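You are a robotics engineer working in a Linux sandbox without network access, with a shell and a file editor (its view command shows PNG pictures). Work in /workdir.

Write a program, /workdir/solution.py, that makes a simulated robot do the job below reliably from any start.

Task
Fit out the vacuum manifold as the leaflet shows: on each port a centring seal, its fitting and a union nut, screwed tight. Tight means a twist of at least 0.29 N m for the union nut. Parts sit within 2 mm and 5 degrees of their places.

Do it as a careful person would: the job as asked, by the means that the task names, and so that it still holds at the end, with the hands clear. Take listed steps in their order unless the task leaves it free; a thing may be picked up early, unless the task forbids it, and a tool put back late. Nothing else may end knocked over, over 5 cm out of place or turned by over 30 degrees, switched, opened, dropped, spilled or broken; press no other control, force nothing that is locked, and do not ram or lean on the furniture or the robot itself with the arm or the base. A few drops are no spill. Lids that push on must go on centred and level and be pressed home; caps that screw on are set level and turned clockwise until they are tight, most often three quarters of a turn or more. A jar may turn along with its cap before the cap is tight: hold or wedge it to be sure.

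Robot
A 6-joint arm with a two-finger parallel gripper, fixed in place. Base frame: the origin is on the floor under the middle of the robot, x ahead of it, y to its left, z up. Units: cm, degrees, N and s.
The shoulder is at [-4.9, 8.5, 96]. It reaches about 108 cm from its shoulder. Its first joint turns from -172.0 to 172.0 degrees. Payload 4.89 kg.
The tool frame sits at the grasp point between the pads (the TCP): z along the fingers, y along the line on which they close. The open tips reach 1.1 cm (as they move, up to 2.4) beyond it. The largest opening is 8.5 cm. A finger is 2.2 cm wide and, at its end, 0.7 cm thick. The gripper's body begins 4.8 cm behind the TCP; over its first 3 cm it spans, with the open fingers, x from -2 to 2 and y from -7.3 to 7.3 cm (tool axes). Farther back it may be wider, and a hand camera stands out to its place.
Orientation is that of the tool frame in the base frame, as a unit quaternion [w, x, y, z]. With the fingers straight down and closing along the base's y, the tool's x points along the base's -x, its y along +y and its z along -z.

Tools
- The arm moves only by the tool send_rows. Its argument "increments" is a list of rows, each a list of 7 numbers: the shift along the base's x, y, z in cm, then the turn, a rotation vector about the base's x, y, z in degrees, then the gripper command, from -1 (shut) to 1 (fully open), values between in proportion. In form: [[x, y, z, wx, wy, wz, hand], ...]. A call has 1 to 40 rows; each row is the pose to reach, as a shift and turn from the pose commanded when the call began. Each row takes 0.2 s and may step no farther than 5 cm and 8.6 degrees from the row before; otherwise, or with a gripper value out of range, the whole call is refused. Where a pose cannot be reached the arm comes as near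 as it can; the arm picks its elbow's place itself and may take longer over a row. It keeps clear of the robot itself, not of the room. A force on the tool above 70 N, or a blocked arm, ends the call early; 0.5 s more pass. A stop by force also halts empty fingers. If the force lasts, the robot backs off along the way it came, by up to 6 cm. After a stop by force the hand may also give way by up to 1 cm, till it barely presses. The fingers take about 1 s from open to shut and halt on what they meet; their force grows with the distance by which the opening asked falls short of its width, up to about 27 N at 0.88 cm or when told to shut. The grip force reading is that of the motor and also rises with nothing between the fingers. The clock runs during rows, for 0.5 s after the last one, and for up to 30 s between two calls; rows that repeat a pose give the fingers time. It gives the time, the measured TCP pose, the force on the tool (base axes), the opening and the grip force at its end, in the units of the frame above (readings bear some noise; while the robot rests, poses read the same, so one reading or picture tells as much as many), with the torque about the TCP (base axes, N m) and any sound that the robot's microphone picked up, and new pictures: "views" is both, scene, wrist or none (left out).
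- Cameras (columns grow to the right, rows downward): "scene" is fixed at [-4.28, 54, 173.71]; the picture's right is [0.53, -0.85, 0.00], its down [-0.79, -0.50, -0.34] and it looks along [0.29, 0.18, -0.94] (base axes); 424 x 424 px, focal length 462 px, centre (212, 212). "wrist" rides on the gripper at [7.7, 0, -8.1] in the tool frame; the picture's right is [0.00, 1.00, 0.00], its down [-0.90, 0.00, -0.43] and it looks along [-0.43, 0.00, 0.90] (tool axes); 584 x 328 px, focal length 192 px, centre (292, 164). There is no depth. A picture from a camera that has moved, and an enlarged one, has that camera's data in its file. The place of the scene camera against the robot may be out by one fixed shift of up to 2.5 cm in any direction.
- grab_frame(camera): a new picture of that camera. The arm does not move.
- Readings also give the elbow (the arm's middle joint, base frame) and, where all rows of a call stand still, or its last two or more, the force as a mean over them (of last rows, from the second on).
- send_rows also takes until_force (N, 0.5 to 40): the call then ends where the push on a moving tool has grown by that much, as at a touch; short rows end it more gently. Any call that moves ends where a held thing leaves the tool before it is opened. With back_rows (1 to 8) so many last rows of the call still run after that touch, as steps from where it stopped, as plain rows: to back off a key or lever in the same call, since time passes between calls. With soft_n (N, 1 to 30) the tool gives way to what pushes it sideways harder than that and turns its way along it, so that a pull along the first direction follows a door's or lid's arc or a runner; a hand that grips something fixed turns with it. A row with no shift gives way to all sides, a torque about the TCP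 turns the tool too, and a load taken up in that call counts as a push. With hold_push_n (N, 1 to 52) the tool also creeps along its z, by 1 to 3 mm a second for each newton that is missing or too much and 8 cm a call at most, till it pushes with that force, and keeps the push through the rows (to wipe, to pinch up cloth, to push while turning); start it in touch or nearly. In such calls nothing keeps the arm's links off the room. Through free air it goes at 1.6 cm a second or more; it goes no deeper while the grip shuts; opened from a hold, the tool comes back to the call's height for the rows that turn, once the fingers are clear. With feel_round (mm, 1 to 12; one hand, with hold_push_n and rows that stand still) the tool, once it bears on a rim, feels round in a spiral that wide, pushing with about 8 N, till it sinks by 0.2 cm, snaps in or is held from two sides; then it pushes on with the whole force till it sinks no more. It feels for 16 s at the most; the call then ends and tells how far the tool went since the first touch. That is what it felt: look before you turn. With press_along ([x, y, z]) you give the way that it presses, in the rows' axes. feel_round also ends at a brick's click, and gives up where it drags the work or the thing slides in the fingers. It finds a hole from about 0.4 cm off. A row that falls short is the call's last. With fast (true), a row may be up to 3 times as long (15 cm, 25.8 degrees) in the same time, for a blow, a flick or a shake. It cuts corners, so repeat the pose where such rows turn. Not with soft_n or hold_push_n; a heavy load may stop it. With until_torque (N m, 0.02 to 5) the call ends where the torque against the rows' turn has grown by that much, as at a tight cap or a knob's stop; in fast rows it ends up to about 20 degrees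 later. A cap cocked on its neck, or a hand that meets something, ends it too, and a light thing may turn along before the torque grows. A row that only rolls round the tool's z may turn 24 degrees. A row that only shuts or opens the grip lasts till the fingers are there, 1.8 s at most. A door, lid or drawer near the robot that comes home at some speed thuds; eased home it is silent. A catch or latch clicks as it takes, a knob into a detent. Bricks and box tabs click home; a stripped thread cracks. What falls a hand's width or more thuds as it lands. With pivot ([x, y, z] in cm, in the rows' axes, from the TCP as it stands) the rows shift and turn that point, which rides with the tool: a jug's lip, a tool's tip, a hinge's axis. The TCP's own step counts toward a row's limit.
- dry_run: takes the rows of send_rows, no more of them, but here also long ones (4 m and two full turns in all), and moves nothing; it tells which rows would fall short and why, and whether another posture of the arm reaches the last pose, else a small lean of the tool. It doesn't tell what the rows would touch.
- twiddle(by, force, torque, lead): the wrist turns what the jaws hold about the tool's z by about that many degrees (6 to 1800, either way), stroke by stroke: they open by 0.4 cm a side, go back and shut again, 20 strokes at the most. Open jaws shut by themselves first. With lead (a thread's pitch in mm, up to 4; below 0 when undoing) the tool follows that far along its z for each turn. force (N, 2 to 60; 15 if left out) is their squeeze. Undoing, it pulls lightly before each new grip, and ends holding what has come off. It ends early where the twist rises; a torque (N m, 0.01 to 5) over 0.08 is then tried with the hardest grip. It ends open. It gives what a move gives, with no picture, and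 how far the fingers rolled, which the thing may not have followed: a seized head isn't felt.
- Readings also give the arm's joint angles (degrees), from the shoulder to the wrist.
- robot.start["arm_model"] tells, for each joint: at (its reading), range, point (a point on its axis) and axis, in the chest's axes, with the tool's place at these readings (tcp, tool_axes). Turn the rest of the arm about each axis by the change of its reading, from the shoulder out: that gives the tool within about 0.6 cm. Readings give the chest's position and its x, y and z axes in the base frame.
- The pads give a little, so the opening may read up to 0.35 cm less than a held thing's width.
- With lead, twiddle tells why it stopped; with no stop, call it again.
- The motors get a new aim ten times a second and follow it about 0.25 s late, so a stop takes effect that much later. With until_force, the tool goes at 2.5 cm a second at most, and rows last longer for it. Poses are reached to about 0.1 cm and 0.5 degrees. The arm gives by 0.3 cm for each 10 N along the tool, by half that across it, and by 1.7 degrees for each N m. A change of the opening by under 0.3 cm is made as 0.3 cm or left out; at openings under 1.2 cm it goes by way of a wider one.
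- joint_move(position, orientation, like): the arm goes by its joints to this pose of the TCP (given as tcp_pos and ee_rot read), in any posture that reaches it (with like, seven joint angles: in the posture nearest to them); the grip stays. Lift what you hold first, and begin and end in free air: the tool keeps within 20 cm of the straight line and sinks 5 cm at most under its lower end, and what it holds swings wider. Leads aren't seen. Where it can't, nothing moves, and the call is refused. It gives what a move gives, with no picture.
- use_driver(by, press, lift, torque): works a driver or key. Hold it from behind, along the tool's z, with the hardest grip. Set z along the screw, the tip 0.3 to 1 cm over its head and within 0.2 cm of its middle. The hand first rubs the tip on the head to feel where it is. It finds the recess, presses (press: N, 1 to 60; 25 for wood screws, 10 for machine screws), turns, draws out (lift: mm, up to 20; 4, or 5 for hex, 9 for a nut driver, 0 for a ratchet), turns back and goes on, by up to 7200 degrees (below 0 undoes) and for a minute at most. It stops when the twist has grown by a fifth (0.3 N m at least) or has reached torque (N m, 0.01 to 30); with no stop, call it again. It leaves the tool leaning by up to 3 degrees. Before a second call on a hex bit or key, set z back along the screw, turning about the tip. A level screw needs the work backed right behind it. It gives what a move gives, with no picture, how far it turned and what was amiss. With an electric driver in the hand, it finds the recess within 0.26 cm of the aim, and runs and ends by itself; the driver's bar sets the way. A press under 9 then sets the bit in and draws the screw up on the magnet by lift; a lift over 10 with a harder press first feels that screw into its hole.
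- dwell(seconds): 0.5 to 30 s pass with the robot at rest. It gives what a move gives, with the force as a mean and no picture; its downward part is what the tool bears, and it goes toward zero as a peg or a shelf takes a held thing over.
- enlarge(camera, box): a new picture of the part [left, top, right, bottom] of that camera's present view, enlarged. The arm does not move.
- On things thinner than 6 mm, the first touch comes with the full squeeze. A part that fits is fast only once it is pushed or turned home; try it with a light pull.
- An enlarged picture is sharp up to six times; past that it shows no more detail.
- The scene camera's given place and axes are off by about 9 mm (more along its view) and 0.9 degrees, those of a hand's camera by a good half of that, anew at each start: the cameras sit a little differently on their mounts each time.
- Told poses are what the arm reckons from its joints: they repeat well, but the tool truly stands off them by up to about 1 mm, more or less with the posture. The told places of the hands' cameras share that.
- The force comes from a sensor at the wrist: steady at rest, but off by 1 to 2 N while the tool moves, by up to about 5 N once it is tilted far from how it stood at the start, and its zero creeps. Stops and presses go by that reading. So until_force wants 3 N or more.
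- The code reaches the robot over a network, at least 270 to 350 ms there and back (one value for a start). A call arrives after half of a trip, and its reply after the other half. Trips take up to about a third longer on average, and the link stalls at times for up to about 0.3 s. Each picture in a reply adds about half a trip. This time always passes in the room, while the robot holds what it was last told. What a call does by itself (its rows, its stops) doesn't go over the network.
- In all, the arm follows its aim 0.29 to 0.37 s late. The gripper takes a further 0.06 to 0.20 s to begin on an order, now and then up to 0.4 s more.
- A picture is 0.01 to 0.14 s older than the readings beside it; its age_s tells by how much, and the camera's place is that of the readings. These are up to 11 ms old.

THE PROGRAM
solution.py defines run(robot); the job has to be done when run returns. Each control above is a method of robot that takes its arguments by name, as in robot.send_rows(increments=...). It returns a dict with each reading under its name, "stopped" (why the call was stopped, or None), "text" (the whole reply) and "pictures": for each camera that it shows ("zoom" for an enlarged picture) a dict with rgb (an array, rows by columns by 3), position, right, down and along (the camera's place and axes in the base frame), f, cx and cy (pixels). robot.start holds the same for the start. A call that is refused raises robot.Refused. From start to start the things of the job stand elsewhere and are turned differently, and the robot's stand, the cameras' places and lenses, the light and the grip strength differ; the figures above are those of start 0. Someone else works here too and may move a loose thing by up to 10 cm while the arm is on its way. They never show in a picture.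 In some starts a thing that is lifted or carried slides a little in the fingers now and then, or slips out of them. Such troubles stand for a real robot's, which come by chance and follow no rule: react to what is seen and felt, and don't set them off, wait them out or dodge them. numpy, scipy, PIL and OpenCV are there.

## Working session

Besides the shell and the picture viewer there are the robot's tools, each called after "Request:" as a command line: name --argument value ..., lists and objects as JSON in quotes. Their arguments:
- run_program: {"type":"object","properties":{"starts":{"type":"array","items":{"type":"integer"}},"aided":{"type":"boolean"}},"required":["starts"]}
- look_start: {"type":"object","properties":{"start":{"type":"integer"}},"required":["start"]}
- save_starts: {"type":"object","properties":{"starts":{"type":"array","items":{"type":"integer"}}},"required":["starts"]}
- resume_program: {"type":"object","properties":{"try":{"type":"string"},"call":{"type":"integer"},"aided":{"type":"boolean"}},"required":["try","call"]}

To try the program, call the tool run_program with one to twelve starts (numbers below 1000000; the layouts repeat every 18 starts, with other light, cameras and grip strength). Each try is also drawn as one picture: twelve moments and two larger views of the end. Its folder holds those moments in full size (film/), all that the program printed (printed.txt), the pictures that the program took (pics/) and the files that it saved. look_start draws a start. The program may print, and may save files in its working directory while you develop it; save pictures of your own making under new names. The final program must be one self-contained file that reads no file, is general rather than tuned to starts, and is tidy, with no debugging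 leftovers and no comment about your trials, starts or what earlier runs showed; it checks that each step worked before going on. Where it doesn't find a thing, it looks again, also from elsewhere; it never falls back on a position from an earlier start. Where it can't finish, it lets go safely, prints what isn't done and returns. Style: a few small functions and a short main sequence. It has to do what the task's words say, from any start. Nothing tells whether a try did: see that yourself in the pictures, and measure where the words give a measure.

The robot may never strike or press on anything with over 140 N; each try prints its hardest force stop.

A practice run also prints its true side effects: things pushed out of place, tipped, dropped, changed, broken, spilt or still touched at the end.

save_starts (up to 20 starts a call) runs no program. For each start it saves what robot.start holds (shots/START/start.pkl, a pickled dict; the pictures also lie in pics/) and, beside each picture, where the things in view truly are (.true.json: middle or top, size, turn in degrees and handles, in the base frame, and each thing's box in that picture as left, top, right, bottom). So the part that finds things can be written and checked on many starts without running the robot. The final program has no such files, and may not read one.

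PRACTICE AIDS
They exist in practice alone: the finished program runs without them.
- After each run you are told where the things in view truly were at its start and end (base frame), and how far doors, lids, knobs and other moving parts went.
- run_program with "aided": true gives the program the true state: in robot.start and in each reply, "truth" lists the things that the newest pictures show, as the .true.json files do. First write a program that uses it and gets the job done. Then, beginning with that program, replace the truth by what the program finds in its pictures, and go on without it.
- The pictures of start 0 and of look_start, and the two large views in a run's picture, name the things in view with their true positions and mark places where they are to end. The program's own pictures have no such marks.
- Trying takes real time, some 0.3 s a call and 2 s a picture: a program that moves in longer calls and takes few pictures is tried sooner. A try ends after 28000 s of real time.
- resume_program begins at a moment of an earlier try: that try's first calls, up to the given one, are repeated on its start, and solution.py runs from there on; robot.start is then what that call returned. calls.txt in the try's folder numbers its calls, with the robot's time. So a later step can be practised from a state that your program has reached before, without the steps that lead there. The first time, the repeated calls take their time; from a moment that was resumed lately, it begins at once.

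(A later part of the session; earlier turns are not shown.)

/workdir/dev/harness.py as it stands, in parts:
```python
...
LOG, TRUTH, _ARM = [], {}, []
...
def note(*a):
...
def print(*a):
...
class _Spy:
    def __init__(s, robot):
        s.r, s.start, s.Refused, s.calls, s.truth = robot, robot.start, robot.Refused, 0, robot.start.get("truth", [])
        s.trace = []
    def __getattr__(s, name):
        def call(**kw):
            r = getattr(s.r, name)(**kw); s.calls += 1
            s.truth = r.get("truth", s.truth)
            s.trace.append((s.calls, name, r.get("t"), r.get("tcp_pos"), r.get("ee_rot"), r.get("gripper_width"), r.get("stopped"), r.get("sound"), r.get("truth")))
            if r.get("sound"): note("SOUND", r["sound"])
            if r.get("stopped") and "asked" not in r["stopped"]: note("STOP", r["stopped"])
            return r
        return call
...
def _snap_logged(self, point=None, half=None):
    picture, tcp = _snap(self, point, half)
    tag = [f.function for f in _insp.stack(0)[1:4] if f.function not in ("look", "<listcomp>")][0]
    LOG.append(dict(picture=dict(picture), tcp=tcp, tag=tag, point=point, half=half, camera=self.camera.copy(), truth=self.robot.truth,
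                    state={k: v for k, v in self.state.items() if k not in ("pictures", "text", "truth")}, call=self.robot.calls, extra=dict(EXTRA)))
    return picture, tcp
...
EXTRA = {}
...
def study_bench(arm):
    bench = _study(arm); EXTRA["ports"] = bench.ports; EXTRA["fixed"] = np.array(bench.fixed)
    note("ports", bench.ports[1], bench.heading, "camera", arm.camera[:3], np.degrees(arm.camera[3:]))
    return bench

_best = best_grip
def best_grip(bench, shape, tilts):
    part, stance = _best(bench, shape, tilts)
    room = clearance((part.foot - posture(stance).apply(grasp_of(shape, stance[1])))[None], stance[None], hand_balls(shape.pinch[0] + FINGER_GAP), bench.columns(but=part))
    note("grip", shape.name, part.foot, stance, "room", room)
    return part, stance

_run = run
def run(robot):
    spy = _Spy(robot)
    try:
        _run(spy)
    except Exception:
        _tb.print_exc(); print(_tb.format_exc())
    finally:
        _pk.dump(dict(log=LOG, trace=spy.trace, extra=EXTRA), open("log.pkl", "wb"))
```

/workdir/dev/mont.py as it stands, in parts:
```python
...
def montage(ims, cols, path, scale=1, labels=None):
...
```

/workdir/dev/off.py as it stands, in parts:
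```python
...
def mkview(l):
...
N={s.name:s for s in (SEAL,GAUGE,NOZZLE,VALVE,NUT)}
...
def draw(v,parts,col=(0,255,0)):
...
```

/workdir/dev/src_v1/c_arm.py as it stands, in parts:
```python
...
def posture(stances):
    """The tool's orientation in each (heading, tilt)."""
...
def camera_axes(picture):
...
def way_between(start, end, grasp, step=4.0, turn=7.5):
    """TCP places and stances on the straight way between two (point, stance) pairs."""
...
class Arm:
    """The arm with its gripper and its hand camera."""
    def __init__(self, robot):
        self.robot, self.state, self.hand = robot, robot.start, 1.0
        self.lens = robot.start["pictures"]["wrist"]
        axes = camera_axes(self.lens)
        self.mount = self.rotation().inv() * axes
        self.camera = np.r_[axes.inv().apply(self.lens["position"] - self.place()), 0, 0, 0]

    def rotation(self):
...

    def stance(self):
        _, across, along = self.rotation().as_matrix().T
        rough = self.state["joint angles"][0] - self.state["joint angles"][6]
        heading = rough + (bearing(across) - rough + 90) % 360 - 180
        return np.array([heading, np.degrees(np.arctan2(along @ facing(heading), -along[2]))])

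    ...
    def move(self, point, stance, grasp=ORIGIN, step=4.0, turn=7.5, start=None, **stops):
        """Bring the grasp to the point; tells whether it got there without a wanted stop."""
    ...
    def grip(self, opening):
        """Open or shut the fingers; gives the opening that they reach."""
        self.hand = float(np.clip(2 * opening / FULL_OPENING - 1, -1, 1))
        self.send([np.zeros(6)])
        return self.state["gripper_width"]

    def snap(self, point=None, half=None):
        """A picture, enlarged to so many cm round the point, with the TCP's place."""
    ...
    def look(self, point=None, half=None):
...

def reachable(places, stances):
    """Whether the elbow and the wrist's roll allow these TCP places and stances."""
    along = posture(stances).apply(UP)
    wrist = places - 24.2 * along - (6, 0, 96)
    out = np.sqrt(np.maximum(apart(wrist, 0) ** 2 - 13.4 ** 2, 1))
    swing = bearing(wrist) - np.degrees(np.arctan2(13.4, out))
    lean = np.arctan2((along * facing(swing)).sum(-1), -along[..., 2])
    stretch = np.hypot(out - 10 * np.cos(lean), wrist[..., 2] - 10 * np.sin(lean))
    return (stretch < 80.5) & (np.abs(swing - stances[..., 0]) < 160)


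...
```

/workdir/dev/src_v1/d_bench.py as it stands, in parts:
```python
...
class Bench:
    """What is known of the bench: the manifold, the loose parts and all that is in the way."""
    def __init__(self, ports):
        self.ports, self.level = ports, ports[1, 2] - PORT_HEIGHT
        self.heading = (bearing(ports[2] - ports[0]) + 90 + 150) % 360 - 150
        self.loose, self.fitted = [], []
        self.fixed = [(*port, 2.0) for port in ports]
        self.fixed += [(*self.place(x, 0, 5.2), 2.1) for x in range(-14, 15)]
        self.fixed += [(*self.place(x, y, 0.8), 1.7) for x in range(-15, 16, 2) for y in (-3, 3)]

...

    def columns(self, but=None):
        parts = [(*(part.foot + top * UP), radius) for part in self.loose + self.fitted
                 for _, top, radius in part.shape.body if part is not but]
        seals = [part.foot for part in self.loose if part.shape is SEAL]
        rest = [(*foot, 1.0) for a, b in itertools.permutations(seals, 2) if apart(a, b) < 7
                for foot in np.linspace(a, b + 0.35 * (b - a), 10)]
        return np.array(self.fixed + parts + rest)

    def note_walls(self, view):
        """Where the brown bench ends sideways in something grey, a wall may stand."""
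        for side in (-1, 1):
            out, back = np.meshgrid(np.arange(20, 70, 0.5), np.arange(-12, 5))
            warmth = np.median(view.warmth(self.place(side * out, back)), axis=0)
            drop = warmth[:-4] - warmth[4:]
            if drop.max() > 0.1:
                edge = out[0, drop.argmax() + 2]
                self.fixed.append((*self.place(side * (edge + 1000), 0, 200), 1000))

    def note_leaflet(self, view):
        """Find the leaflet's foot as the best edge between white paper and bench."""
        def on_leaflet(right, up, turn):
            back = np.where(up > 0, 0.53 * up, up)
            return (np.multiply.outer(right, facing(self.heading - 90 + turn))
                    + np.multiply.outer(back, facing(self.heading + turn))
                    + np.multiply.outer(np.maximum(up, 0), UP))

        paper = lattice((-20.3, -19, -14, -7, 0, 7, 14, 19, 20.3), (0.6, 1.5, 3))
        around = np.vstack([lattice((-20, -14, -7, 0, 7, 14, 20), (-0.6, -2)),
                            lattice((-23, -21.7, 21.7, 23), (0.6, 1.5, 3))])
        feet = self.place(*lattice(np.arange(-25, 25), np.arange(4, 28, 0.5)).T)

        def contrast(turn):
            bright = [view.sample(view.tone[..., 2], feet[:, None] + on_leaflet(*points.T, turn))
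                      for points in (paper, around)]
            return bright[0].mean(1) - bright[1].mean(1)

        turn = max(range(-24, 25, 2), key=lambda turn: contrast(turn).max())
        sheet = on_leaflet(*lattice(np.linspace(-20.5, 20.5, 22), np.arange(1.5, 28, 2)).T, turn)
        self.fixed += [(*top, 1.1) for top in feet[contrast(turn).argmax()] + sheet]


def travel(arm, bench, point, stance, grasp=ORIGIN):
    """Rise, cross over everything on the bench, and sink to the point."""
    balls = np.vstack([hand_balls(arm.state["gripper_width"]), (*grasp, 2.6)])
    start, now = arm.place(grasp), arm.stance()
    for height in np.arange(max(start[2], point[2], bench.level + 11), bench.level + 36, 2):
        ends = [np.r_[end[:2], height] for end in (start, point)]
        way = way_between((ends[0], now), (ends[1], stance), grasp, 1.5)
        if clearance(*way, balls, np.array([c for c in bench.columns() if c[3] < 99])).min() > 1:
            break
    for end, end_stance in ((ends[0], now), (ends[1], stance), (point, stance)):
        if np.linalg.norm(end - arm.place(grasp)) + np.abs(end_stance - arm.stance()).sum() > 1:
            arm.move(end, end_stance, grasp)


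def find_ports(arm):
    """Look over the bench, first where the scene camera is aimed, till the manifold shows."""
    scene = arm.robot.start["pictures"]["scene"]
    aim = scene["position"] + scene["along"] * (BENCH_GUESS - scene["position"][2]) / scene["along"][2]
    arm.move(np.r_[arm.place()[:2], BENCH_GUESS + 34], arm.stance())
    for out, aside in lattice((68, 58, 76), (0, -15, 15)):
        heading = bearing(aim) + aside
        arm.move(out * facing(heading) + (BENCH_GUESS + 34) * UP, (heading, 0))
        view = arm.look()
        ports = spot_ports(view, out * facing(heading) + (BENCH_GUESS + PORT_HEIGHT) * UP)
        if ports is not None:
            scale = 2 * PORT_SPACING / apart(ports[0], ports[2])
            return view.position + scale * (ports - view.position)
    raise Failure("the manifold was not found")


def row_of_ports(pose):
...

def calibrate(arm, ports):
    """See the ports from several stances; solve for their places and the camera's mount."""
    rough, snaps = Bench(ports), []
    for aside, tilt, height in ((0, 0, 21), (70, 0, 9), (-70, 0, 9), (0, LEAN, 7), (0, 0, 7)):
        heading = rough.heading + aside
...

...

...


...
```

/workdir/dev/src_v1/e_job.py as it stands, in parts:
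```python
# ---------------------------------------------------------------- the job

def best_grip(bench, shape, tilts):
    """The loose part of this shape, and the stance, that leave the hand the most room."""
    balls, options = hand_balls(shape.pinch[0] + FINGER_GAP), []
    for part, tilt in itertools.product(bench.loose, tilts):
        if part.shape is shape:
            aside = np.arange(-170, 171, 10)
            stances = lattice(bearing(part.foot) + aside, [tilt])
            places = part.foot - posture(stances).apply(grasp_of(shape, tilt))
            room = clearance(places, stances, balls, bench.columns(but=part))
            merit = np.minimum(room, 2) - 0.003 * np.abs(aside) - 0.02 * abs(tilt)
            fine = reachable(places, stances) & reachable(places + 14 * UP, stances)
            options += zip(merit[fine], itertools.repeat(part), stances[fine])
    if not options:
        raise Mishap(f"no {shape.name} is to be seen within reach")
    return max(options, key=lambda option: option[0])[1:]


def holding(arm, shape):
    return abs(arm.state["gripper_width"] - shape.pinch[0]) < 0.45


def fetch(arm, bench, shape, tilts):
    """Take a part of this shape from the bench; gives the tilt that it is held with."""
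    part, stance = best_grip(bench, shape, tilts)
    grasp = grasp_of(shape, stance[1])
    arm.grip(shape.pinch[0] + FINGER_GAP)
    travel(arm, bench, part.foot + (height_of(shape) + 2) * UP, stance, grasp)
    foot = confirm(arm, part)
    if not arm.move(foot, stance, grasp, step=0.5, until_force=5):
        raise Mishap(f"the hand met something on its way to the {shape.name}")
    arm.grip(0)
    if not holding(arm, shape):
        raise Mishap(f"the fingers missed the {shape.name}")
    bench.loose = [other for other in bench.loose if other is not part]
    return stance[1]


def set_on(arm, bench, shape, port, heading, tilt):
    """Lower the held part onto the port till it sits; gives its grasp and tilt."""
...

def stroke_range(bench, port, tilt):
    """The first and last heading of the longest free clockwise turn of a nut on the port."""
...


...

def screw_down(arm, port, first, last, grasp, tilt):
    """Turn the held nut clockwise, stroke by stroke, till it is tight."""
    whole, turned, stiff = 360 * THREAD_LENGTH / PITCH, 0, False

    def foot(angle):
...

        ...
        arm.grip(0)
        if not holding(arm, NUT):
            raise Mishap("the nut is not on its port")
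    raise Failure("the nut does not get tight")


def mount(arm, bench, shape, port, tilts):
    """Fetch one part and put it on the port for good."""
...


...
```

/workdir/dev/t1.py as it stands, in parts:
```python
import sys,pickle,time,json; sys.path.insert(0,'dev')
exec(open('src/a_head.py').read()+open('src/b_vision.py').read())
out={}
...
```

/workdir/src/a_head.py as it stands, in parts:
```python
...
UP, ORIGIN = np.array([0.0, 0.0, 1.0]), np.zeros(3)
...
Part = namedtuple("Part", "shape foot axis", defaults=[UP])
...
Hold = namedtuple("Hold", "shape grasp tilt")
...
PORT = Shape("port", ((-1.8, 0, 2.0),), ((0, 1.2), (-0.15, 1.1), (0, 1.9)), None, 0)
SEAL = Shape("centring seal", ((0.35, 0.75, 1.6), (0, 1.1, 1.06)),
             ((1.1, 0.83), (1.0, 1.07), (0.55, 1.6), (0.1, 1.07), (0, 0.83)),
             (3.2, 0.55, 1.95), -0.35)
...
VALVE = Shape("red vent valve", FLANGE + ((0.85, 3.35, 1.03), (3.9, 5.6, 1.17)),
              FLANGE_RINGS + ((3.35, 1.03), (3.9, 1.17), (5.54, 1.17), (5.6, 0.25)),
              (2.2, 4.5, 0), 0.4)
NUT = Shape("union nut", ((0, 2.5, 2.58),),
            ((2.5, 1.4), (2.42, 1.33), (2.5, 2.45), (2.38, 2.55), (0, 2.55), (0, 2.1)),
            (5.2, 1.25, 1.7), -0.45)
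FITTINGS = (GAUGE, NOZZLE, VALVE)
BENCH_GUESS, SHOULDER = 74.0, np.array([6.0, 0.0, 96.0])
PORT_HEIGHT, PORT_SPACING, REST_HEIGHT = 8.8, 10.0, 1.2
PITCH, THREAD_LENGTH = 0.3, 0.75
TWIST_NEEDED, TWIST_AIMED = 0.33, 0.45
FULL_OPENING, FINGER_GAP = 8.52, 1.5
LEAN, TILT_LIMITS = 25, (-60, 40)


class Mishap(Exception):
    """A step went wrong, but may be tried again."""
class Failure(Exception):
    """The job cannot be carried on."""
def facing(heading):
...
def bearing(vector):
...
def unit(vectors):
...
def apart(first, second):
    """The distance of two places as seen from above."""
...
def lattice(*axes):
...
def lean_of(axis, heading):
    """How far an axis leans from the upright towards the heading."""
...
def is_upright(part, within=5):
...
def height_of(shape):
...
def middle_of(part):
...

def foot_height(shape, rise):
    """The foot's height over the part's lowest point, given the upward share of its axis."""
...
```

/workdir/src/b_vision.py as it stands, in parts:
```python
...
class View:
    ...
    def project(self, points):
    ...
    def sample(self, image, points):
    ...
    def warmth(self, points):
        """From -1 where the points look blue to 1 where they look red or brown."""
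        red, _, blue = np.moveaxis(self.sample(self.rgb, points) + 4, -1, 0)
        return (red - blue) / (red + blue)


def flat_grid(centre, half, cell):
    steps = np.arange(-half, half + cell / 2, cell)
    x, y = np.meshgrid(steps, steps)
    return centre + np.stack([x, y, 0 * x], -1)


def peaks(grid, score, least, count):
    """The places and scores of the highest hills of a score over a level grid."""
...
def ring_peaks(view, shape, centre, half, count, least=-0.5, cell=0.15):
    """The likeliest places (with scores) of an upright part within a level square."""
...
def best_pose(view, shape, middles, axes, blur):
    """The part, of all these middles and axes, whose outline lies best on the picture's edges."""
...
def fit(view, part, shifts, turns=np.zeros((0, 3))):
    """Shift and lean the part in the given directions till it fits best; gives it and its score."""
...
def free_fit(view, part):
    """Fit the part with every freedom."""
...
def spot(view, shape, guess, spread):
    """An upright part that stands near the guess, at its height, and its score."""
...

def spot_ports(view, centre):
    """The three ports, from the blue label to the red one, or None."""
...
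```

```bash
cd /workdir; python - <<'E'
s=open('src/b_vision.py').read()
s=s.replace('''        return (red - blue) / (red + blue)

''','''        return (red - blue) / (red + blue)

    def screened(self, points, balls):
        """Whether the points lie in one line of sight with any ball (x, y, z, radius)."""
        sight, offsets = unit(points - self.position), balls[:, :3] - self.position
        return ((offsets ** 2).sum(1) - (sight @ offsets.T) ** 2 < balls[:, 3] ** 2).any(-1)

''',1)
s=s.replace('''def spot_ports(''','''def score_of(match):
    return match[1]


def match_standing(view, shapes, place):
    """The best match of a part that stands on the bench or the seal rest near the place."""
    guesses = [spot(view, shape, place + REST_HEIGHT / 2 * (shape is SEAL) * UP, 2.5)[0]
               for shape in shapes]
    guesses += [turned_over(part) for part in guesses if part.shape is NUT]
    return max((free_fit(view, guess) for guess in guesses), key=score_of)


def match_tumbled(view, shapes, middles, most_lean=180):
    """The best match of a part that lies any way round with its middle near one of these."""
    rise = np.linspace(1, -1, 360)
    axes = np.sqrt(1 - rise ** 2)[:, None] * facing(137.5 * np.arange(360)) + np.outer(rise, UP)
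    axes = sorted(axes[rise >= np.cos(np.radians(most_lean))], key=bearing)
    guesses = [best_pose(view, shape, middles, sector, 0.12)[0]
               for shape in shapes for sector in np.array_split(axes, 8)]
    return max((free_fit(view, guess) for guess in guesses), key=score_of)


def settled(view, part, level):
    """Refine a seen part by putting it exactly on the bench or the rest, if it is nearly there."""
    if part.shape is SEAL and part.axis[2] < 0:
        part = turned_over(part)
    if is_upright(part):
        part = part._replace(axis=UP)
    over = part.foot[2] - foot_height(part.shape, part.axis[2]) - level
    sink = over - REST_HEIGHT if part.shape is SEAL and over > REST_HEIGHT / 2 else over
    if sink > 0.35:
        return part
    sight = middle_of(part) - view.position
    return fit(view, part._replace(foot=part.foot - sight * sink / sight[2]), np.eye(3)[:2])[0]


def is_seated(view, part):
    seen, score = free_fit(view, part)
    return (score > FAIR_MATCH and is_upright(seen) and apart(seen.foot, part.foot) < 0.3
            and abs(seen.foot[2] - part.foot[2]) < 0.45)


def spot_ports(''',1)
s=s.replace("sink > 0.35:","sink > 0.35 or sink < -0.35 and over > 0:")
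open('src/b_vision.py','w').write(s)
s=open('src/a_head.py').read()
s=s.replace('''def foot_height(''','''def turned_over(part):
    return Part(part.shape, part.foot + height_of(part.shape) * part.axis, -part.axis)


def balls_of(parts):
    """Balls (x, y, z, radius) strung along the axes of the parts."""
    return [(*(part.foot + z * part.axis), radius) for part in parts
            for bottom, top, radius in part.shape.body for z in np.arange(top, bottom, -1.0)]


def foot_height(''',1)
s=s.replace("LEAN, TILT_LIMITS = 25, (-60, 40)\n","LEAN, TILT_LIMITS = 25, (-60, 40)\nFAIR_MATCH, GOOD_MATCH = 0.28, 0.42\n")
open('src/a_head.py','w').write(s)

s=open('src/c_arm.py').read()
s=s.replace("self.robot, self.state, self.hand = robot, robot.start, 1.0","self.robot, self.state, self.hand, self.hold = robot, robot.start, 1.0, None")
s=s.replace('''        return self.state["gripper_width"]

    def snap''','''
    def holding(self):
        return self.hold is not None and abs(self.opening() - self.hold.shape.pinch[0]) < 0.45

    def snap''')
s=s.replace('''        """Open or shut the fingers; gives the opening that they reach."""\n''','')
s=s.replace('''    def stance(self):''','''    def opening(self):
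        return self.state["gripper_width"]

    def stance(self):''')
s=s[:s.index("def reachable(")]+'''def wrist_links(places, stances):
    """The direction of the wrist's middle axis, and the inner and outer end of its first axis."""
    along = posture(stances).apply(UP)
    wrist = places - 24.2 * along
    offset = np.arcsin(np.minimum(13.4 / apart(wrist, SHOULDER), 1))
    sideways = facing(bearing(wrist - SHOULDER) - np.degrees(offset) + 90)
    axis = unit(np.cross(along, sideways))
    return axis, wrist - 10 * axis, wrist - 10 * axis - 13.4 * sideways


def reachable(places, stances):
    """Whether the elbow and the wrist's roll allow these TCP places and stances."""
    axis, _, forearm_end = wrist_links(places, stances)
    roll = np.degrees(np.arccos(np.clip((axis * posture(stances).apply((-1, 0, 0))).sum(-1), -1, 1)))
    return (np.linalg.norm(forearm_end - SHOULDER, axis=-1) < 80.5) & (roll < 160)


def finger_reach(opening):
    """How far the fingertips stand out beyond the TCP."""
    return np.interp(opening, (1.5, 3.2, 5.2, 6.4, 8.5), (2.38, 2.29, 2.0, 1.74, 1.03))


def hand_balls(opening):
    """Balls (x, y, z, radius in the tool frame) that enclose the hand."""
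    tip, half = finger_reach(opening), opening / 2
    finger = [(x, half + out, tip - back, radius) for x in (-0.7, 0, 0.7)
              for out, back, radius in ((0.35, 0.45, 0.45), (0.4, 1.3, 0.5), (0.5, 2.3, 0.6))]
    finger += [(0, half + 1.0, tip - 3.8, 1.2), (0, half + 1.6, -3.8, 1.5),
               (0, half + 1.6, -6, 1.6), (0, half + 1.2, -8.2, 1.8), (0, 2, -6.8, 2.2)]
    body = [(0, 0, -12, 4), (0, 0, -18, 4.5), (0, 0, -24, 5.5), (-4.7, 0, -9.9, 2.3),
            (8.3, 0, -9.4, 2.2)]
    return np.vstack([finger, np.multiply(finger, (1, -1, 1, 1)), body])


def clearance(places, stances, balls, columns):
    """For each pose, the gap from the balls and the wrist to the columns (x, y, top, radius)."""
    hands = places[:, None] + balls[:, :3] @ posture(stances).inv().as_matrix()
    wrists = np.linspace(*wrist_links(places, stances)[1:], 3, axis=1)
    radii, gaps = np.r_[balls[:, 3], 6, 6, 6.5][:, None], []
    for centres in np.hstack([hands, wrists]):
        beside = apart(centres[:, None], columns[:, :3]) - columns[:, 3]
        over = centres[:, 2:] - columns[:, 2]
        gap = np.where((beside > 0) & (over > 0), np.hypot(beside, over), np.maximum(beside, over))
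        gaps.append((gap - radii).min())
    return np.array(gaps)


def pinch_of(shape, tilt, lean):
    """The point in the tool frame by which to take a leaning part, fingertips off the bench."""
    width, height, depth = shape.pinch
    tilt, lean = np.radians((tilt, lean))
    aside = -0.45 * np.sin(tilt + lean)
    room = foot_height(shape, np.cos(lean)) + height * np.cos(lean) - 0.2
    room += aside * np.sin(tilt) - 1.1 * abs(np.sin(tilt))
    return np.array([aside, 0, max(depth, finger_reach(width) - room / np.cos(tilt))])


def axis_in_hand(tilt):
    """In the tool frame, the axis of a part that is upright when the hand has this tilt."""
    return posture((0, tilt)).inv().apply(UP)


def grasp_of(shape, tilt, lean=0):
    return pinch_of(shape, tilt, lean) - shape.pinch[1] * axis_in_hand(tilt + lean)


'''
open('src/c_arm.py','w').write(s)

s=open('src/d_bench.py').read()
s=s.replace('''        self.loose, self.fitted = [], []
''','''        self.stacks, self.loose, self.surveyed = [[], [], []], [], False
        self.leaflet, self.rest, self.first_views = [], [], None
''')
a=s.index("    def columns("); b=s.index("    def note_walls")
s=s[:a]+'''    def parts(self):
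        return [*self.loose, *itertools.chain(*self.stacks)]

    def missing(self):
        """The shapes of which fewer are known than the job takes."""
        return [shape for shape in (SEAL, *FITTINGS, NUT)
                if sum(part.shape is shape for part in self.parts()) < 3 - 2 * (shape in FITTINGS)]

    def strays(self):
        """The loose parts that do not stand upright on the bench."""
        return [part for part in self.loose if not is_upright(part) or part.foot[2] > self.level + 4]

    def steps_left(self):
        """The shapes still to be mounted, each with its port's number, in the leaflet's order."""
        return [(shape, number) for layer, shapes in enumerate(((SEAL,) * 3, FITTINGS, (NUT,) * 3))
                for number, shape in enumerate(shapes) if len(self.stacks[number]) <= layer]

    def columns(self, but=None):
        """All that is in the way, as upright columns (x, y, top, radius)."""
        parts = [(x, y, z + radius * np.hypot(*part.axis[:2]), radius)
                 for part in self.parts() if part is not but for x, y, z, radius in balls_of([part])]
        return np.array(self.fixed + self.leaflet + self.rest + parts)

    def explains(self, view, points):
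        """Whether what the view shows at these points is a known part, a port or the leaflet."""
        balls = balls_of(self.parts() + [Part(PORT, port) for port in self.ports]) + self.leaflet
        return view.screened(points, np.array(balls) + (0, 0, 0, 0.5))

    def note_rest(self, views):
        """The seal rest is whatever looks blue and is nothing else."""
        self.rest = []
        for view, tile in zip(views, TILES):
            cells = self.place(*(tile + lattice(np.arange(-14, 14, 0.6), np.arange(-12, 12, 0.6))).T,
                               REST_HEIGHT)
            cells = cells[view.warmth(cells)[0] < -0.08]
            self.rest += [(*cell, 0.4) for cell in cells[~self.explains(view, cells)]]

'''+s[b:]
s=s.replace("self.fixed += [(*top, 1.1) for top in feet[contrast(turn).argmax()] + sheet]","self.leaflet = [(*top, 1.1) for top in feet[contrast(turn).argmax()] + sheet]")
a=s.index("def travel("); b=s.index("def find_ports")
s=s[:a]+'''def travel(arm, bench, point, stance, grasp=ORIGIN):
    """Rise, cross over everything on the bench, and sink to the point."""
    balls, columns = np.vstack([hand_balls(arm.opening()), (*grasp, 2.6)]), bench.columns()
    start, now, hub = arm.place(grasp), arm.stance(), bench.place(0, -14)
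    heights = max(start[2], point[2], bench.level + 11) + np.arange(0, 24, 2)
    best, most = None, -np.inf
    for detour, height in itertools.product(([], [(hub, now), (hub, stance)]), heights):
        route = [(np.r_[end[:2], height], end_stance)
                 for end, end_stance in [(start, now), *detour, (point, stance)]]
        ways = [way_between(*leg, grasp, 2) for leg in zip(route, route[1:])]
        room = min((clearance(*way, balls, columns) - 5 * ~reachable(*way)).min() for way in ways)
        if room > most + 0.1:
            best, most = route, room
        if room > 1:
            break
    for end, end_stance in (*best, (point, stance)):
        if np.linalg.norm(end - arm.place(grasp)) + np.abs(end_stance - arm.stance()).sum() > 1:
            arm.move(end, end_stance, grasp)


def hover(arm, bench, point, height, turn=0):
    """Bring the hand over the point, or as near to that as is safe and within reach."""
    stances = np.tile((bench.heading + turn, 0), (40, 1))
    places = np.linspace(point + height * UP + 2 * facing(stances[0, 0]), bench.place(0, -14, 30), 40)
    room = clearance(places, stances, hand_balls(FULL_OPENING), bench.columns())
    travel(arm, bench, places[(reachable(places, stances) & (room > 2)).argmax()], stances[0])


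'''+s[b:]
a=s.index("def calibrate(")
s=s[:a]+'''def feel_port(arm, port):
    """The height of a port's face, found by a light touch with the fingertips."""
    stance = arm.stance()
    arm.grip(3.0)
    arm.move(port + 3.2 * UP, stance)
    if arm.move(port + 1.4 * UP, stance, step=0.07, until_force=3):
        raise Failure("the port is not where it was seen")
    height = arm.place()[2] - finger_reach(3.0)
    arm.move(port + 7 * UP, stance)
    arm.grip(FULL_OPENING)
    return height


def calibrate(arm, ports):
    """See the ports from several stances; solve for their places and the camera's mount."""
    rough, snaps, felt = Bench(ports), [], []
    for aside, tilt, height in ((0, 0, 21), (70, 0, 9), (-70, 0, 9), (0, LEAN, 7), (0, 0, 7)):
        heading = rough.heading + aside
        arm.move(ports[1] + height * UP - 0.2 * tilt * facing(heading), (heading, tilt))
        snaps += [(index, *arm.snap(port, 4.5)) for index, port in enumerate(ports)]

    def misses(unknown):
        places, turn = row_of_ports(unknown[6:]), Rotation.from_rotvec(unknown[3:6])
        seen = [camera_axes(picture).inv().apply(places[index] - tcp) - unknown[:3]
                for index, picture, tcp in snaps]
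        return np.r_[np.cross(seen, turn.apply(rays)).ravel(), 5 * (unknown[8] - np.array(felt))]

    unknown = np.r_[arm.camera, ports[1], rough.heading - 90]
    for spread in (2.0, 0.5):
        rays = []
        for index, *snap in snaps:
            view = arm.view(*snap)
            port, _ = free_fit(view, spot(view, PORT, row_of_ports(unknown[6:])[index], spread)[0])
            rays.append(unit((port.foot - view.position) @ view.axes))
        unknown = least_squares(misses, unknown, loss="soft_l1", f_scale=0.03).x
        arm.camera = unknown[:6]
        if np.median(np.abs(misses(unknown))) > 0.1:
            raise Failure("the views of the ports do not agree")
        felt = felt or [feel_port(arm, unknown[6:9])]
    return row_of_ports(unknown[6:])


def study_bench(arm):
    bench = Bench(calibrate(arm, find_ports(arm)))
    arm.move(bench.place(0, 0, 34), (bench.heading, 0))
    view = arm.look()
    bench.note_walls(view)
    bench.note_leaflet(view)
    return bench


def add_match(bench, view, match):
    part, score = match
    if score > GOOD_MATCH and not any(np.linalg.norm(middle_of(part) - middle_of(other)) < 1.5
                                      for other in bench.loose):
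        bench.loose.append(settled(view, part, bench.level))


def check_ports(arm, bench, turn):
    """Forget the parts that no longer sit on their ports; gives a view of each port."""
    hover(arm, bench, bench.ports[1], 13, turn)
    arm.grip(FULL_OPENING)
    views = [arm.look(port + 3 * UP, 6) for port in bench.ports]
    for view, stack in zip(views, bench.stacks):
        while 0 < len(stack) < 3 and not is_seated(view, stack[-1]):
            stack.pop()
    return views


def scan_tile(arm, bench, centre, turn):
    """Note the parts that stand on this stretch of the bench; gives the view of it."""
    hover(arm, bench, centre, 26, turn)
    view = arm.look(centre, 18)
    hints = [hint for shape in bench.missing() for hint in zip(*ring_peaks(
        view, shape, centre + REST_HEIGHT / 2 * (shape is SEAL) * UP, 21, 4, 0.33))]
    for place, _ in sorted(hints, key=score_of, reverse=True):
        place = np.r_[place[:2], bench.level]
        if bench.missing() and apart(place, centre) < 21 and not bench.explains(view, place + UP):
            close = arm.look(place + 2 * UP, 5.5)
            match = match_standing(close, (SEAL, *FITTINGS, NUT), place)
            if match[0].shape in bench.missing():
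                add_match(bench, close, match)
    return view


def changed_places(bench, views):
    """The places where something unknown has turned up since the first look, likeliest first."""
    hints = []
    for view, first, tile in zip(views, bench.first_views, TILES):
        grid = flat_grid(bench.place(*tile, 1), 20, 0.25)
        change = np.log((view.sample(view.tone, grid) + 1) / (first.sample(first.tone, grid) + 1))
        fresh = (np.abs(change - np.median(change)).max(2) > 0.12) | (view is first)
        fresh[fresh] = ~bench.explains(view, grid[fresh])
        edges = fresh * np.linalg.norm(view.sample(view.edges, grid), axis=2)
        hints += zip(*peaks(grid, cv2.GaussianBlur(edges, (0, 0), 4), 0.03, 4))
    places = [place for place, _ in sorted(hints, key=score_of, reverse=True)]
    return [place for index, place in enumerate(places)
            if all(apart(place, other) > 2.5 for other in places[:index])]


def look_around(arm, bench, turn):
    """Take stock of the ports and the bench, and search for any part that has fallen."""
    bench.loose = []
    port_views = check_ports(arm, bench, turn) if bench.first_views else []
    views = [scan_tile(arm, bench, bench.place(*tile), turn) for tile in TILES]
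    bench.first_views = bench.first_views or views
    for view, port, stack in zip(port_views, bench.ports, bench.stacks):
        shapes = [shape for shape in bench.missing() if all(shape is not p.shape for p in stack)]
        if shapes and len(stack) < 3:
            across = np.arange(-2, 2.1, 0.2)
            middles = port + lattice(across, across, np.arange(0.5, 9, 1.2))
            add_match(bench, view, match_tumbled(view, shapes, middles, 40))
    for place in changed_places(bench, views)[:8]:
        if bench.missing():
            hover(arm, bench, place, 14, turn)
            view = arm.look(place, 6.5)
            middles = flat_grid(place + 0.5 * UP, 3, 0.2).reshape(-1, 3)
            add_match(bench, view, match_tumbled(view, bench.missing(), middles))
    bench.note_rest(views)


def survey(arm, bench):
    for turn in (0, 35, -35):
        look_around(arm, bench, turn)
        if not bench.missing():
            bench.surveyed = True
            return
    raise Failure(f"a {bench.missing()[0].name} is nowhere to be seen")


'''
open('src/d_bench.py','w').write(s)
s=open('src/a_head.py').read()
s=s.replace("PITCH, THREAD","TILES = ((0, -16), (-28, -16), (-28, 8), (0, 8), (28, 8), (28, -16))\nPITCH, THREAD")
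open('src/a_head.py','w').write(s)

s=open('src/e_job.py').read()
a=s.index("def stroke_range("); b=s.index("def mount(")
mid=s[a:b]
mid=mid.replace("if not holding(arm, NUT):\n            raise Mishap(\"the nut is not on its port\")","if abs(arm.opening() - NUT.pinch[0]) > 0.45:\n            raise Mishap(\"the nut is not on its port\")")
mid=mid.replace("def screw_down(arm, port, first, last, grasp, tilt):","def screw_down(arm, port, first, last):")
mid=mid.replace("    whole, turned, stiff = 360 * THREAD_LENGTH / PITCH, 0, False\n","    (_, grasp, tilt), arm.hold = arm.hold, None\n    whole, turned, stiff = 360 * THREAD_LENGTH / PITCH, 0, False\n")
s='''# ---------------------------------------------------------------- the job

def pinch_point(part):
    return part.foot + part.shape.pinch[1] * part.axis


def way_to_rest(upright):
    """For a part that is upright at this tilt: the tilt to put it down with, and its lean then."""
    for lean in (0, 95, -95, 180, -180):
        tilt = np.clip(upright - lean, *TILT_LIMITS)
        if abs(upright - lean - tilt) < 10:
            break
    return tilt, lean


def best_grip(bench, parts, tilts):
    """The part and the stance that leave the hand the most room and get the part upright."""
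    options = []
    for part in parts:
        width, columns = part.shape.pinch[0], bench.columns(but=part)
        balls = hand_balls(width + FINGER_GAP)
        for aside, tilt in lattice(np.arange(-170, 171, 5), tilts):
            stance = np.array([[bearing(part.foot) + aside, tilt]])
            lean, askew = lean_of(part.axis, stance[0, 0]), abs(part.axis @ facing(stance[0, 0] + 90))
            pinch = pinch_of(part.shape, tilt, lean)
            place = pinch_point(part) - posture(stance).apply(pinch)
            if (askew < 0.3 and pinch[2] < finger_reach(width) - 0.15
                    and reachable(place, stance) and reachable(place + 14 * UP, stance)):
                room = clearance(place, stance, balls, columns)[0]
                merit = (min(room, 2, 6 * room) - 0.003 * abs(aside) - 0.02 * abs(tilt) - 5 * askew
                         - 0.03 * abs(way_to_rest(tilt + lean)[1]))
                options.append(((part, stance[0]), merit))
    if not options:
        raise Failure(f"no {parts[0].shape.name} is within reach")
    return max(options, key=score_of)[0]


def confirm(arm, bench, part):
    """Look at the part from close by; gives its exact pose."""
    view = arm.look(middle_of(part), 5)
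    guess = spot(view, part.shape, part.foot, 1)[0] if is_upright(part) else part
    seen, score = free_fit(view, guess)
    note("confirm", part.shape.name, middle_of(seen) - middle_of(part), seen.axis, score)
    if score < GOOD_MATCH - 0.05 or seen.axis @ part.axis < 0.97:
        raise Mishap(f"the {part.shape.name} is no longer where it was")
    return settled(view, seen, bench.level)


def fetch(arm, bench, parts, tilts):
    """Take one of these parts."""
    part, stance = best_grip(bench, parts, tilts)
    shape, (heading, tilt) = part.shape, stance
    pinch = pinch_of(shape, tilt, lean_of(part.axis, heading))
    arm.grip(shape.pinch[0] + FINGER_GAP)
    travel(arm, bench, pinch_point(part) + (height_of(shape) + 2) * UP, stance, pinch)
    seen = confirm(arm, bench, part)
    point, lean = pinch_point(seen), lean_of(seen.axis, heading)
    pinch = pinch_of(shape, tilt, lean)
    arm.move(np.r_[point[:2], arm.place(pinch)[2]], stance, pinch)
    if not arm.move(point, stance, pinch, step=0.5, until_force=5):
        if arm.place(pinch)[2] > point[2] + 0.3:
            raise Mishap(f"the hand met something on its way to the {shape.name}")
        arm.move(arm.place() + 0.15 * UP, stance)
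    pinch = arm.rotation().inv().apply(point - arm.place()) * (1, 0, 1)
    arm.hold = Hold(shape, pinch - shape.pinch[1] * axis_in_hand(tilt + lean), tilt + lean)
    arm.grip(0)
    if not arm.holding():
        raise Mishap(f"the fingers missed the {shape.name}")
    bench.loose = [other for other in bench.loose if other is not part]


def has_slid(arm):
    """Look whether the held part has moved in the fingers; if so, note how it sits now."""
    (shape, grasp, tilt), tool = arm.hold, arm.rotation()
    if not arm.holding():
        raise Mishap(f"the {shape.name} slipped out of the fingers")
    expected = Part(shape, arm.place(grasp), tool.apply(axis_in_hand(tilt)))
    view = arm.look(middle_of(expected), 5)
    pad, steps = tool.apply(np.eye(3)[::2]), np.arange(-1.8, 1.9, 0.15)
    elsewhere, _ = best_pose(view, shape, middle_of(expected) + lattice(steps, steps) @ pad,
                             [tool.apply(axis_in_hand(tilt + turn)) for turn in range(-45, 46, 5)], 0.08)
    near, far = (fit(view, guess, pad, np.cross(tool.apply((0, 1, 0)), guess.axis)[None])
                 for guess in (expected, elsewhere))
    seen, score = far if far[1] > near[1] + 0.04 else near
    note("held", shape.name, middle_of(seen) - middle_of(expected), np.degrees(np.arccos(min(1, seen.axis @ expected.axis))), near[1], far[1])
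    if score > FAIR_MATCH:
        x, _, z = tool.inv().apply(seen.axis)
        turn = (np.degrees(np.arctan2(-x, -z)) - tilt + 180) % 360 - 180
        if abs(turn) < 4.5 and np.linalg.norm(middle_of(seen) - middle_of(expected)) < 0.4:
            return False
        arm.hold = Hold(shape, tool.inv().apply(seen.foot - arm.place()), tilt + turn)
    return True


def let_go(arm):
    """Open the fingers and lift them clear."""
    arm.hold = None
    arm.grip(arm.opening() + FINGER_GAP + 0.1)
    arm.move(arm.place() + 5 * UP, arm.stance())


def free_spot(bench, shape, grasp, tilt, lean):
    """A roomy place in front of the manifold, and the stance, to put a part down."""
    right, back, aside = lattice(range(-30, 31, 3), (-19, -16, -13, -10), range(-160, 161, 20)).T
    feet = bench.place(right, back, foot_height(shape, np.cos(np.radians(lean))))
    stances = np.c_[bearing(feet) + aside, np.full_like(aside, tilt)]
    places = feet - posture(stances).apply(grasp)
    balls = np.vstack([hand_balls(shape.pinch[0] + FINGER_GAP) + (0, 0, 0, 2), (*grasp, 7)])
    top_away = np.sin(np.radians(lean)) * np.cos(np.radians(aside))
    merit = (np.minimum(clearance(places, stances, balls, bench.columns()), 0) - top_away
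             - 0.002 * np.abs(aside) - 0.01 * np.abs(right)
             - 20 * ~(reachable(places, stances) & reachable(places + 14 * UP, stances)))
    return feet[merit.argmax()], stances[merit.argmax()]


def put_down(arm, bench):
    """Put the held part on the bench, upright if the hand can tilt so far."""
    bench.surveyed = False
    for _ in range(3):
        shape, grasp, upright = arm.hold
        foot, stance = free_spot(bench, shape, grasp, *way_to_rest(upright))
        note("put down", shape.name, foot, stance, upright)
        travel(arm, bench, foot + 2.5 * UP, stance, grasp)
        if not has_slid(arm):
            break
    arm.move(foot - 1.5 * UP, stance, grasp, step=0.15, until_force=4)
    let_go(arm)


def set_on(arm, bench, number, heading):
    """Lower the held part onto the port till it sits."""
    (shape, grasp, tilt), port = arm.hold, bench.ports[number]
    seat, stance = port + shape.seat * UP, (heading, tilt)
    top = max((z for _, _, z, _ in balls_of(bench.stacks[number])), default=port[2])
    above = np.r_[port[:2], top + 1.2]
    travel(arm, bench, above, stance, grasp)
    for nudge in (ORIGIN, *0.12 * facing(heading + np.array([0, 180, 90, 270]))):
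        arm.move(above + nudge, stance, grasp)
        if has_slid(arm):
            raise Mishap(f"the {shape.name} slid in the fingers")
        if arm.move(seat + nudge + 1.1 * UP, stance, grasp, step=0.4, until_force=4):
            arm.move(seat + nudge - 0.5 * UP, stance, grasp, step=0.1, until_force=4)
        gap = arm.place(grasp)[2] - seat[2]
        note("gap", shape.name, arm.place(grasp) - seat, arm.state["wrist_force"])
        if has_slid(arm) or gap < -0.3:
            raise Mishap(f"the {shape.name} does not sit as it should")
        if gap < 0.28:
            return
    raise Mishap(f"the {shape.name} does not go onto its port")


'''+mid+'''def mount(arm, bench, shape, number):
    """Fetch one part, put it on its port for good, and see that it sits there."""
    port = bench.ports[number]
    tilts = (0,) if shape is SEAL else (LEAN,) if (shape, number) == (NUT, 0) else (0, LEAN)
    fetch(arm, bench, [part for part in bench.loose if part.shape is shape], tilts)
    if shape is NUT:
        first, last = stroke_range(bench, port, arm.hold.tilt)
        note("range", first, last, arm.hold.tilt)
        set_on(arm, bench, number, first)
        screw_down(arm, port, first, last)
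    else:
        set_on(arm, bench, number, bench.heading)
    let_go(arm)
    part = Part(shape, port + (shape.seat - THREAD_LENGTH * (shape is NUT)) * UP)
    if not is_seated(arm.look(middle_of(part), 5), part):
        raise (Failure if shape is NUT else Mishap)(f"the {shape.name} is not properly seated")
    bench.stacks[number].append(part)


def fit_out(arm, bench):
    """Do whatever comes next, and take stock anew after each mishap."""
    for _ in range(60):
        try:
            if arm.hold:
                put_down(arm, bench)
            elif not bench.surveyed:
                survey(arm, bench)
            elif bench.strays():
                fetch(arm, bench, bench.strays(), (-55, -25, 0, LEAN, 40))
            elif bench.steps_left():
                mount(arm, bench, *bench.steps_left()[0])
            else:
                return
        except Mishap as mishap:
            print(f"Taking stock again: {mishap}.")
            bench.surveyed = False
            if not arm.holding():
                let_go(arm)
    raise Failure("too much went wrong")


def withdraw(arm, bench):
    """Put down what is still held and bring the hand clear."""
    try:
        if arm.holding():
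            put_down(arm, bench)
        elif arm.hand < 0 and arm.state["grip_force"] > 10:
            let_go(arm)
        arm.move(np.r_[arm.place()[:2], BENCH_GUESS + 30], arm.stance())
    except Mishap as mishap:
        print(f"The hand stops short: {mishap}.")


def run(robot):
    arm, bench = Arm(robot), None
    try:
        bench = study_bench(arm)
        fit_out(arm, bench)
        print("The manifold is fitted out.")
    except (Failure, Mishap, robot.Refused) as failure:
        left = [f"{shape.name} on port {number + 1}" for shape, number in bench.steps_left()] if bench else ["all"]
        print(f"Stopped, as {failure}. Not done: {', '.join(left)}.")
    withdraw(arm, bench)
'''
open('src/e_job.py','w').write(s)
E
python - <<'E'
s=open('/workdir/dev/harness.py').read()
a=s.index("_best = best_grip"); b=s.index("_run = run")
s=s[:a]+'''_best = best_grip
def best_grip(bench, parts, tilts):
    part, stance = _best(bench, parts, tilts)
    pinch = pinch_of(part.shape, stance[1], lean_of(part.axis, stance[0]))
    room = clearance((pinch_point(part) - posture(stance).apply(pinch))[None], stance[None], hand_balls(part.shape.pinch[0] + FINGER_GAP), bench.columns(but=part))
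    note("grip", part.shape.name, part.foot, part.axis if not is_upright(part) else "", stance, "room", room)
    return part, stance

_feel = feel_port
def feel_port(arm, port):
    z = _feel(arm, port); note("felt", z, "seen", port[2]); return z

_add = add_match
def add_match(bench, view, match):
    n = len(bench.loose); _add(bench, view, match); p = match[0]
    if len(bench.loose) == n or not is_upright(p) or match[1] < 0.48 or p.foot[2] > 76:
        note("match", "added" if len(bench.loose) > n else "no", p.shape.name, middle_of(p), p.axis, match[1], "pic", len(LOG) - 1)

_around = look_around
def look_around(arm, bench, turn):
    n = len(LOG); _around(arm, bench, turn)
    note("survey", turn, "loose", len(bench.loose), "stacks", [len(s) for s in bench.stacks], "missing", [s.name for s in bench.missing()], "rest", len(bench.rest), "pics", len(LOG) - n)
    for t in arm.robot.all.values():
        if t["tilt"] > 5 and t["tilt"] < 175: note("  true tilted", t["name"], t["centre"], t["tilt"])

_seated = is_seated
def is_seated(view, part):
    seen, score = free_fit(view, part); ok = _seated(view, part)
    note("seated", part.shape.name, ok, seen.foot - part.foot, np.degrees(np.arccos(min(1, seen.axis[2]))), score)
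    return ok

'''+s[b:]
s=s.replace("        s.trace = []\n","        s.trace = []; s.all = {}\n")
s=s.replace('''            s.truth = r.get("truth", s.truth)\n''','''            s.truth = r.get("truth", s.truth)
            if name in ("enlarge", "grab_frame"):
                if _insp.stack(0)[4].function == "check_ports": s.all = {}
                s.all.update({(t["name"], *np.round(np.array(t["centre"]) / 3)): t for t in s.truth if t["name"] in _NAMES})
''')
s=s.replace('EXTRA["fixed"] = np.array(bench.fixed)','EXTRA["fixed"] = np.array(bench.fixed); EXTRA["leaflet"] = np.array(bench.leaflet)')
s=s.replace("extra=dict(EXTRA)))","hold=self.hold and (self.hold.shape.name, self.hold.grasp, self.hold.tilt)))")
open('/workdir/dev/harness.py','w').write(s)
E
dev/build.sh dev/harness.py; cat > dev/b3.py <<'E'
exec(open('/workdir/dev/off.py').read())
D=pickle.load(open('dev/data.pkl','rb'))
ims=[]
for k,S in((295,VALVE),(298,VALVE),(459,SEAL),(464,SEAL)):
    l=D[k]; v=mkview(l); t=[t for t in l['truth'] if t['tilt']>3][0]; c=np.array(t['centre']); t0=time.time()
    px=v.project(c)
    p,s=match_tumbled(v,[S],flat_grid(np.r_[c[:2]+[1,-1],75.5],3,0.2).reshape(-1,3))
    print(k,px,middle_of(p)-c,lean(p),s,time.time()-t0)
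    ims.append(draw(v,[p]))
montage(ims,2,'/tmp/v/a.png')
P=np.array([[30,60,80.],[60,50,80]]); st=np.array([[60,0],[40,25.]])
print(wrist_links(np.array([[19.59,39.11,108.77]]),np.array([[0,0.]])),reachable(P,st))
for S in N.values(): print(S.name,grasp_of(S,0),grasp_of(S,25),pinch_of(S,40,-97),pinch_of(S,-55,97))
E
python dev/b3.py
```

```text
1125 solution.py
295 [598.21 259.73] [ 1.84  0.99 -1.26] 43.482254302147616 0.23267929515132058 5.238649606704712
298 [322.43 -51.14] [ 2.52  2.26 -1.25] 172.37928839451206 0.13991979588240924 5.1986589431762695
459 [217.18 270.98] [ 0.3   0.31 -0.94] 168.7336800340165 0.7000214911789698 2.161160707473755
464 [185.66 -23.09] [ 2.63  1.75 -0.85] 120.4605919471135 0.35499635291032705 2.4046003818511963
(array([[0.62, 0.79, 0.  ]]), array([[ 13.43,  31.23, 132.97]]), array([[ 23.98,  22.98, 132.97]])) [ True  True]
centring seal [0.  0.  2.5] [0.04 0.   3.  ] [0.38 0.   1.95] [-0.3   0.    1.95]
blue gauge head [0.  0.  4.8] [1.84 0.   4.35] [0.38 0.   1.35] [-0.3   0.    1.35]
hose nozzle [0.  0.  4.5] [1.71 0.   4.08] [0.38 0.   1.55] [-0.3   0.    1.61]
red vent valve [0.  0.  4.5] [1.71 0.   4.08] [0.38 0.   1.52] [-0.3   0.    1.57]
union nut [0.   0.   2.95] [0.34 0.   2.83] [0.38 0.   1.7 ] [-0.3  0.   1.7]
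```

View /tmp/v/a.png

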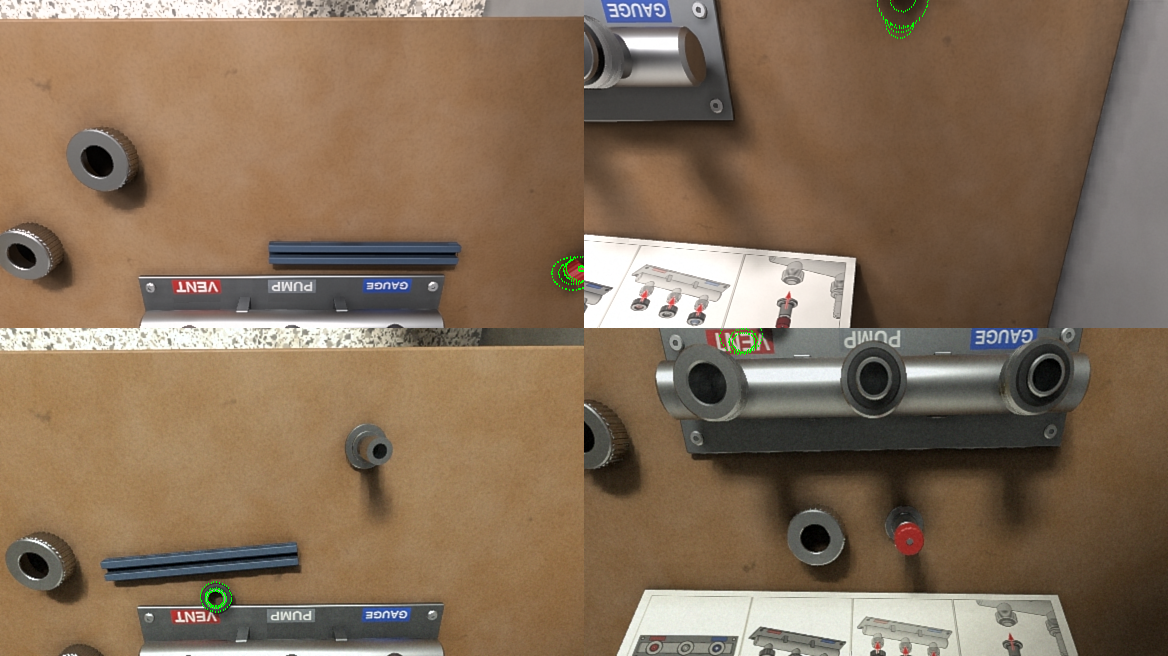

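Request:
run_program --starts '[16,0]' --aided true

```text
start 16: the program ran to its end; ended at 785 s after 379 calls; force stops 0; side effects: none; picture: runs/017_start16/film.png
truly, at the start (base frame, cm): centring seal middle [34.8, 49.9, 75.7], turned -46.0 degrees; blue gauge head middle [27.1, 55.7, 77.7], turned 143.0 degrees; centring seal middle [39.4, 45.3, 75.7], turned -46.0 degrees; hose nozzle middle [25.8, 63.7, 76.7], turned -161.0 degrees; centring seal middle [43.9, 40.7, 75.7], turned -46.0 degrees; red vent valve middle [18.9, 61.2, 76.8], turned 168.0 degrees; union nut middle [49.4, 22.0, 75.2], turned 121.0 degrees; union nut middle [80.1, 28.8, 75.2], turned -106.0 degrees; union nut middle [62.2, 21.6, 75.2], turned -18.0 degrees; seal rest middle [39.4, 45.3, 74.6], turned -46.0 degrees
truly, at the end (base frame, cm): blue gauge head middle [42.4, 52.4, 86.9], turned 122.0 degrees; hose nozzle middle [49.5, 45.3, 85.9], turned 176.0 degrees; red vent valve middle [56.6, 38.2, 86.0], turned 140.0 degrees; union nut middle [42.4, 52.3, 82.8], turned 22.0 degrees; union nut middle [49.5, 45.3, 82.8], turned 119.0 degrees; union nut middle [56.6, 38.2, 82.8], turned -110.0 degrees; seal rest middle [39.4, 45.3, 74.6], turned -46.0 degrees; leaflet middle [64.2, 65.9, 87.3], turned -51.0 degrees
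Taking stock again: the union nut is no longer where it was.
Taking stock again: stopped in row 10: the held thing left the tool; the commanded pose is now the measured one.
The manifold is fitted out.

start 0: the program ran to its end; ended at 844 s after 407 calls; force stops 0; side effects: none; picture: runs/017_start0/film.png
truly, at the start (base frame, cm): centring seal middle [10.3, 62.6, 75.7], turned 35.0 degrees; blue gauge head middle [-12.7, 82.2, 77.7], turned -108.0 degrees; centring seal middle [15.6, 66.3, 75.7], turned 35.0 degrees; hose nozzle middle [18.5, 91.6, 76.7], turned 13.0 degrees; centring seal middle [21.0, 70.0, 75.7], turned 35.0 degrees; red vent valve middle [-9.0, 88.4, 76.8], turned -76.0 degrees; union nut middle [33.0, 74.4, 75.2], turned 49.0 degrees; union nut middle [35.1, 87.1, 75.2], turned -67.0 degrees; union nut middle [31.9, 63.5, 75.2], turned 13.0 degrees; seal rest middle [15.6, 66.3, 74.6], turned 35.0 degrees
truly, at the end (base frame, cm): blue gauge head middle [3.0, 82.0, 86.9], turned -117.0 degrees; hose nozzle middle [13.0, 82.1, 85.9], turned 73.0 degrees; red vent valve middle [23.0, 82.1, 86.0], turned -81.0 degrees; union nut middle [3.0, 82.0, 82.8], turned -131.0 degrees; union nut middle [23.0, 82.0, 82.8], turned -159.0 degrees; union nut middle [13.0, 82.0, 82.8], turned -114.0 degrees; seal rest middle [15.6, 66.3, 74.6], turned 35.0 degrees; leaflet middle [17.0, 108.4, 87.3], turned 8.0 degrees
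Taking stock again: the union nut is no longer where it was.
The manifold is fitted out.
```

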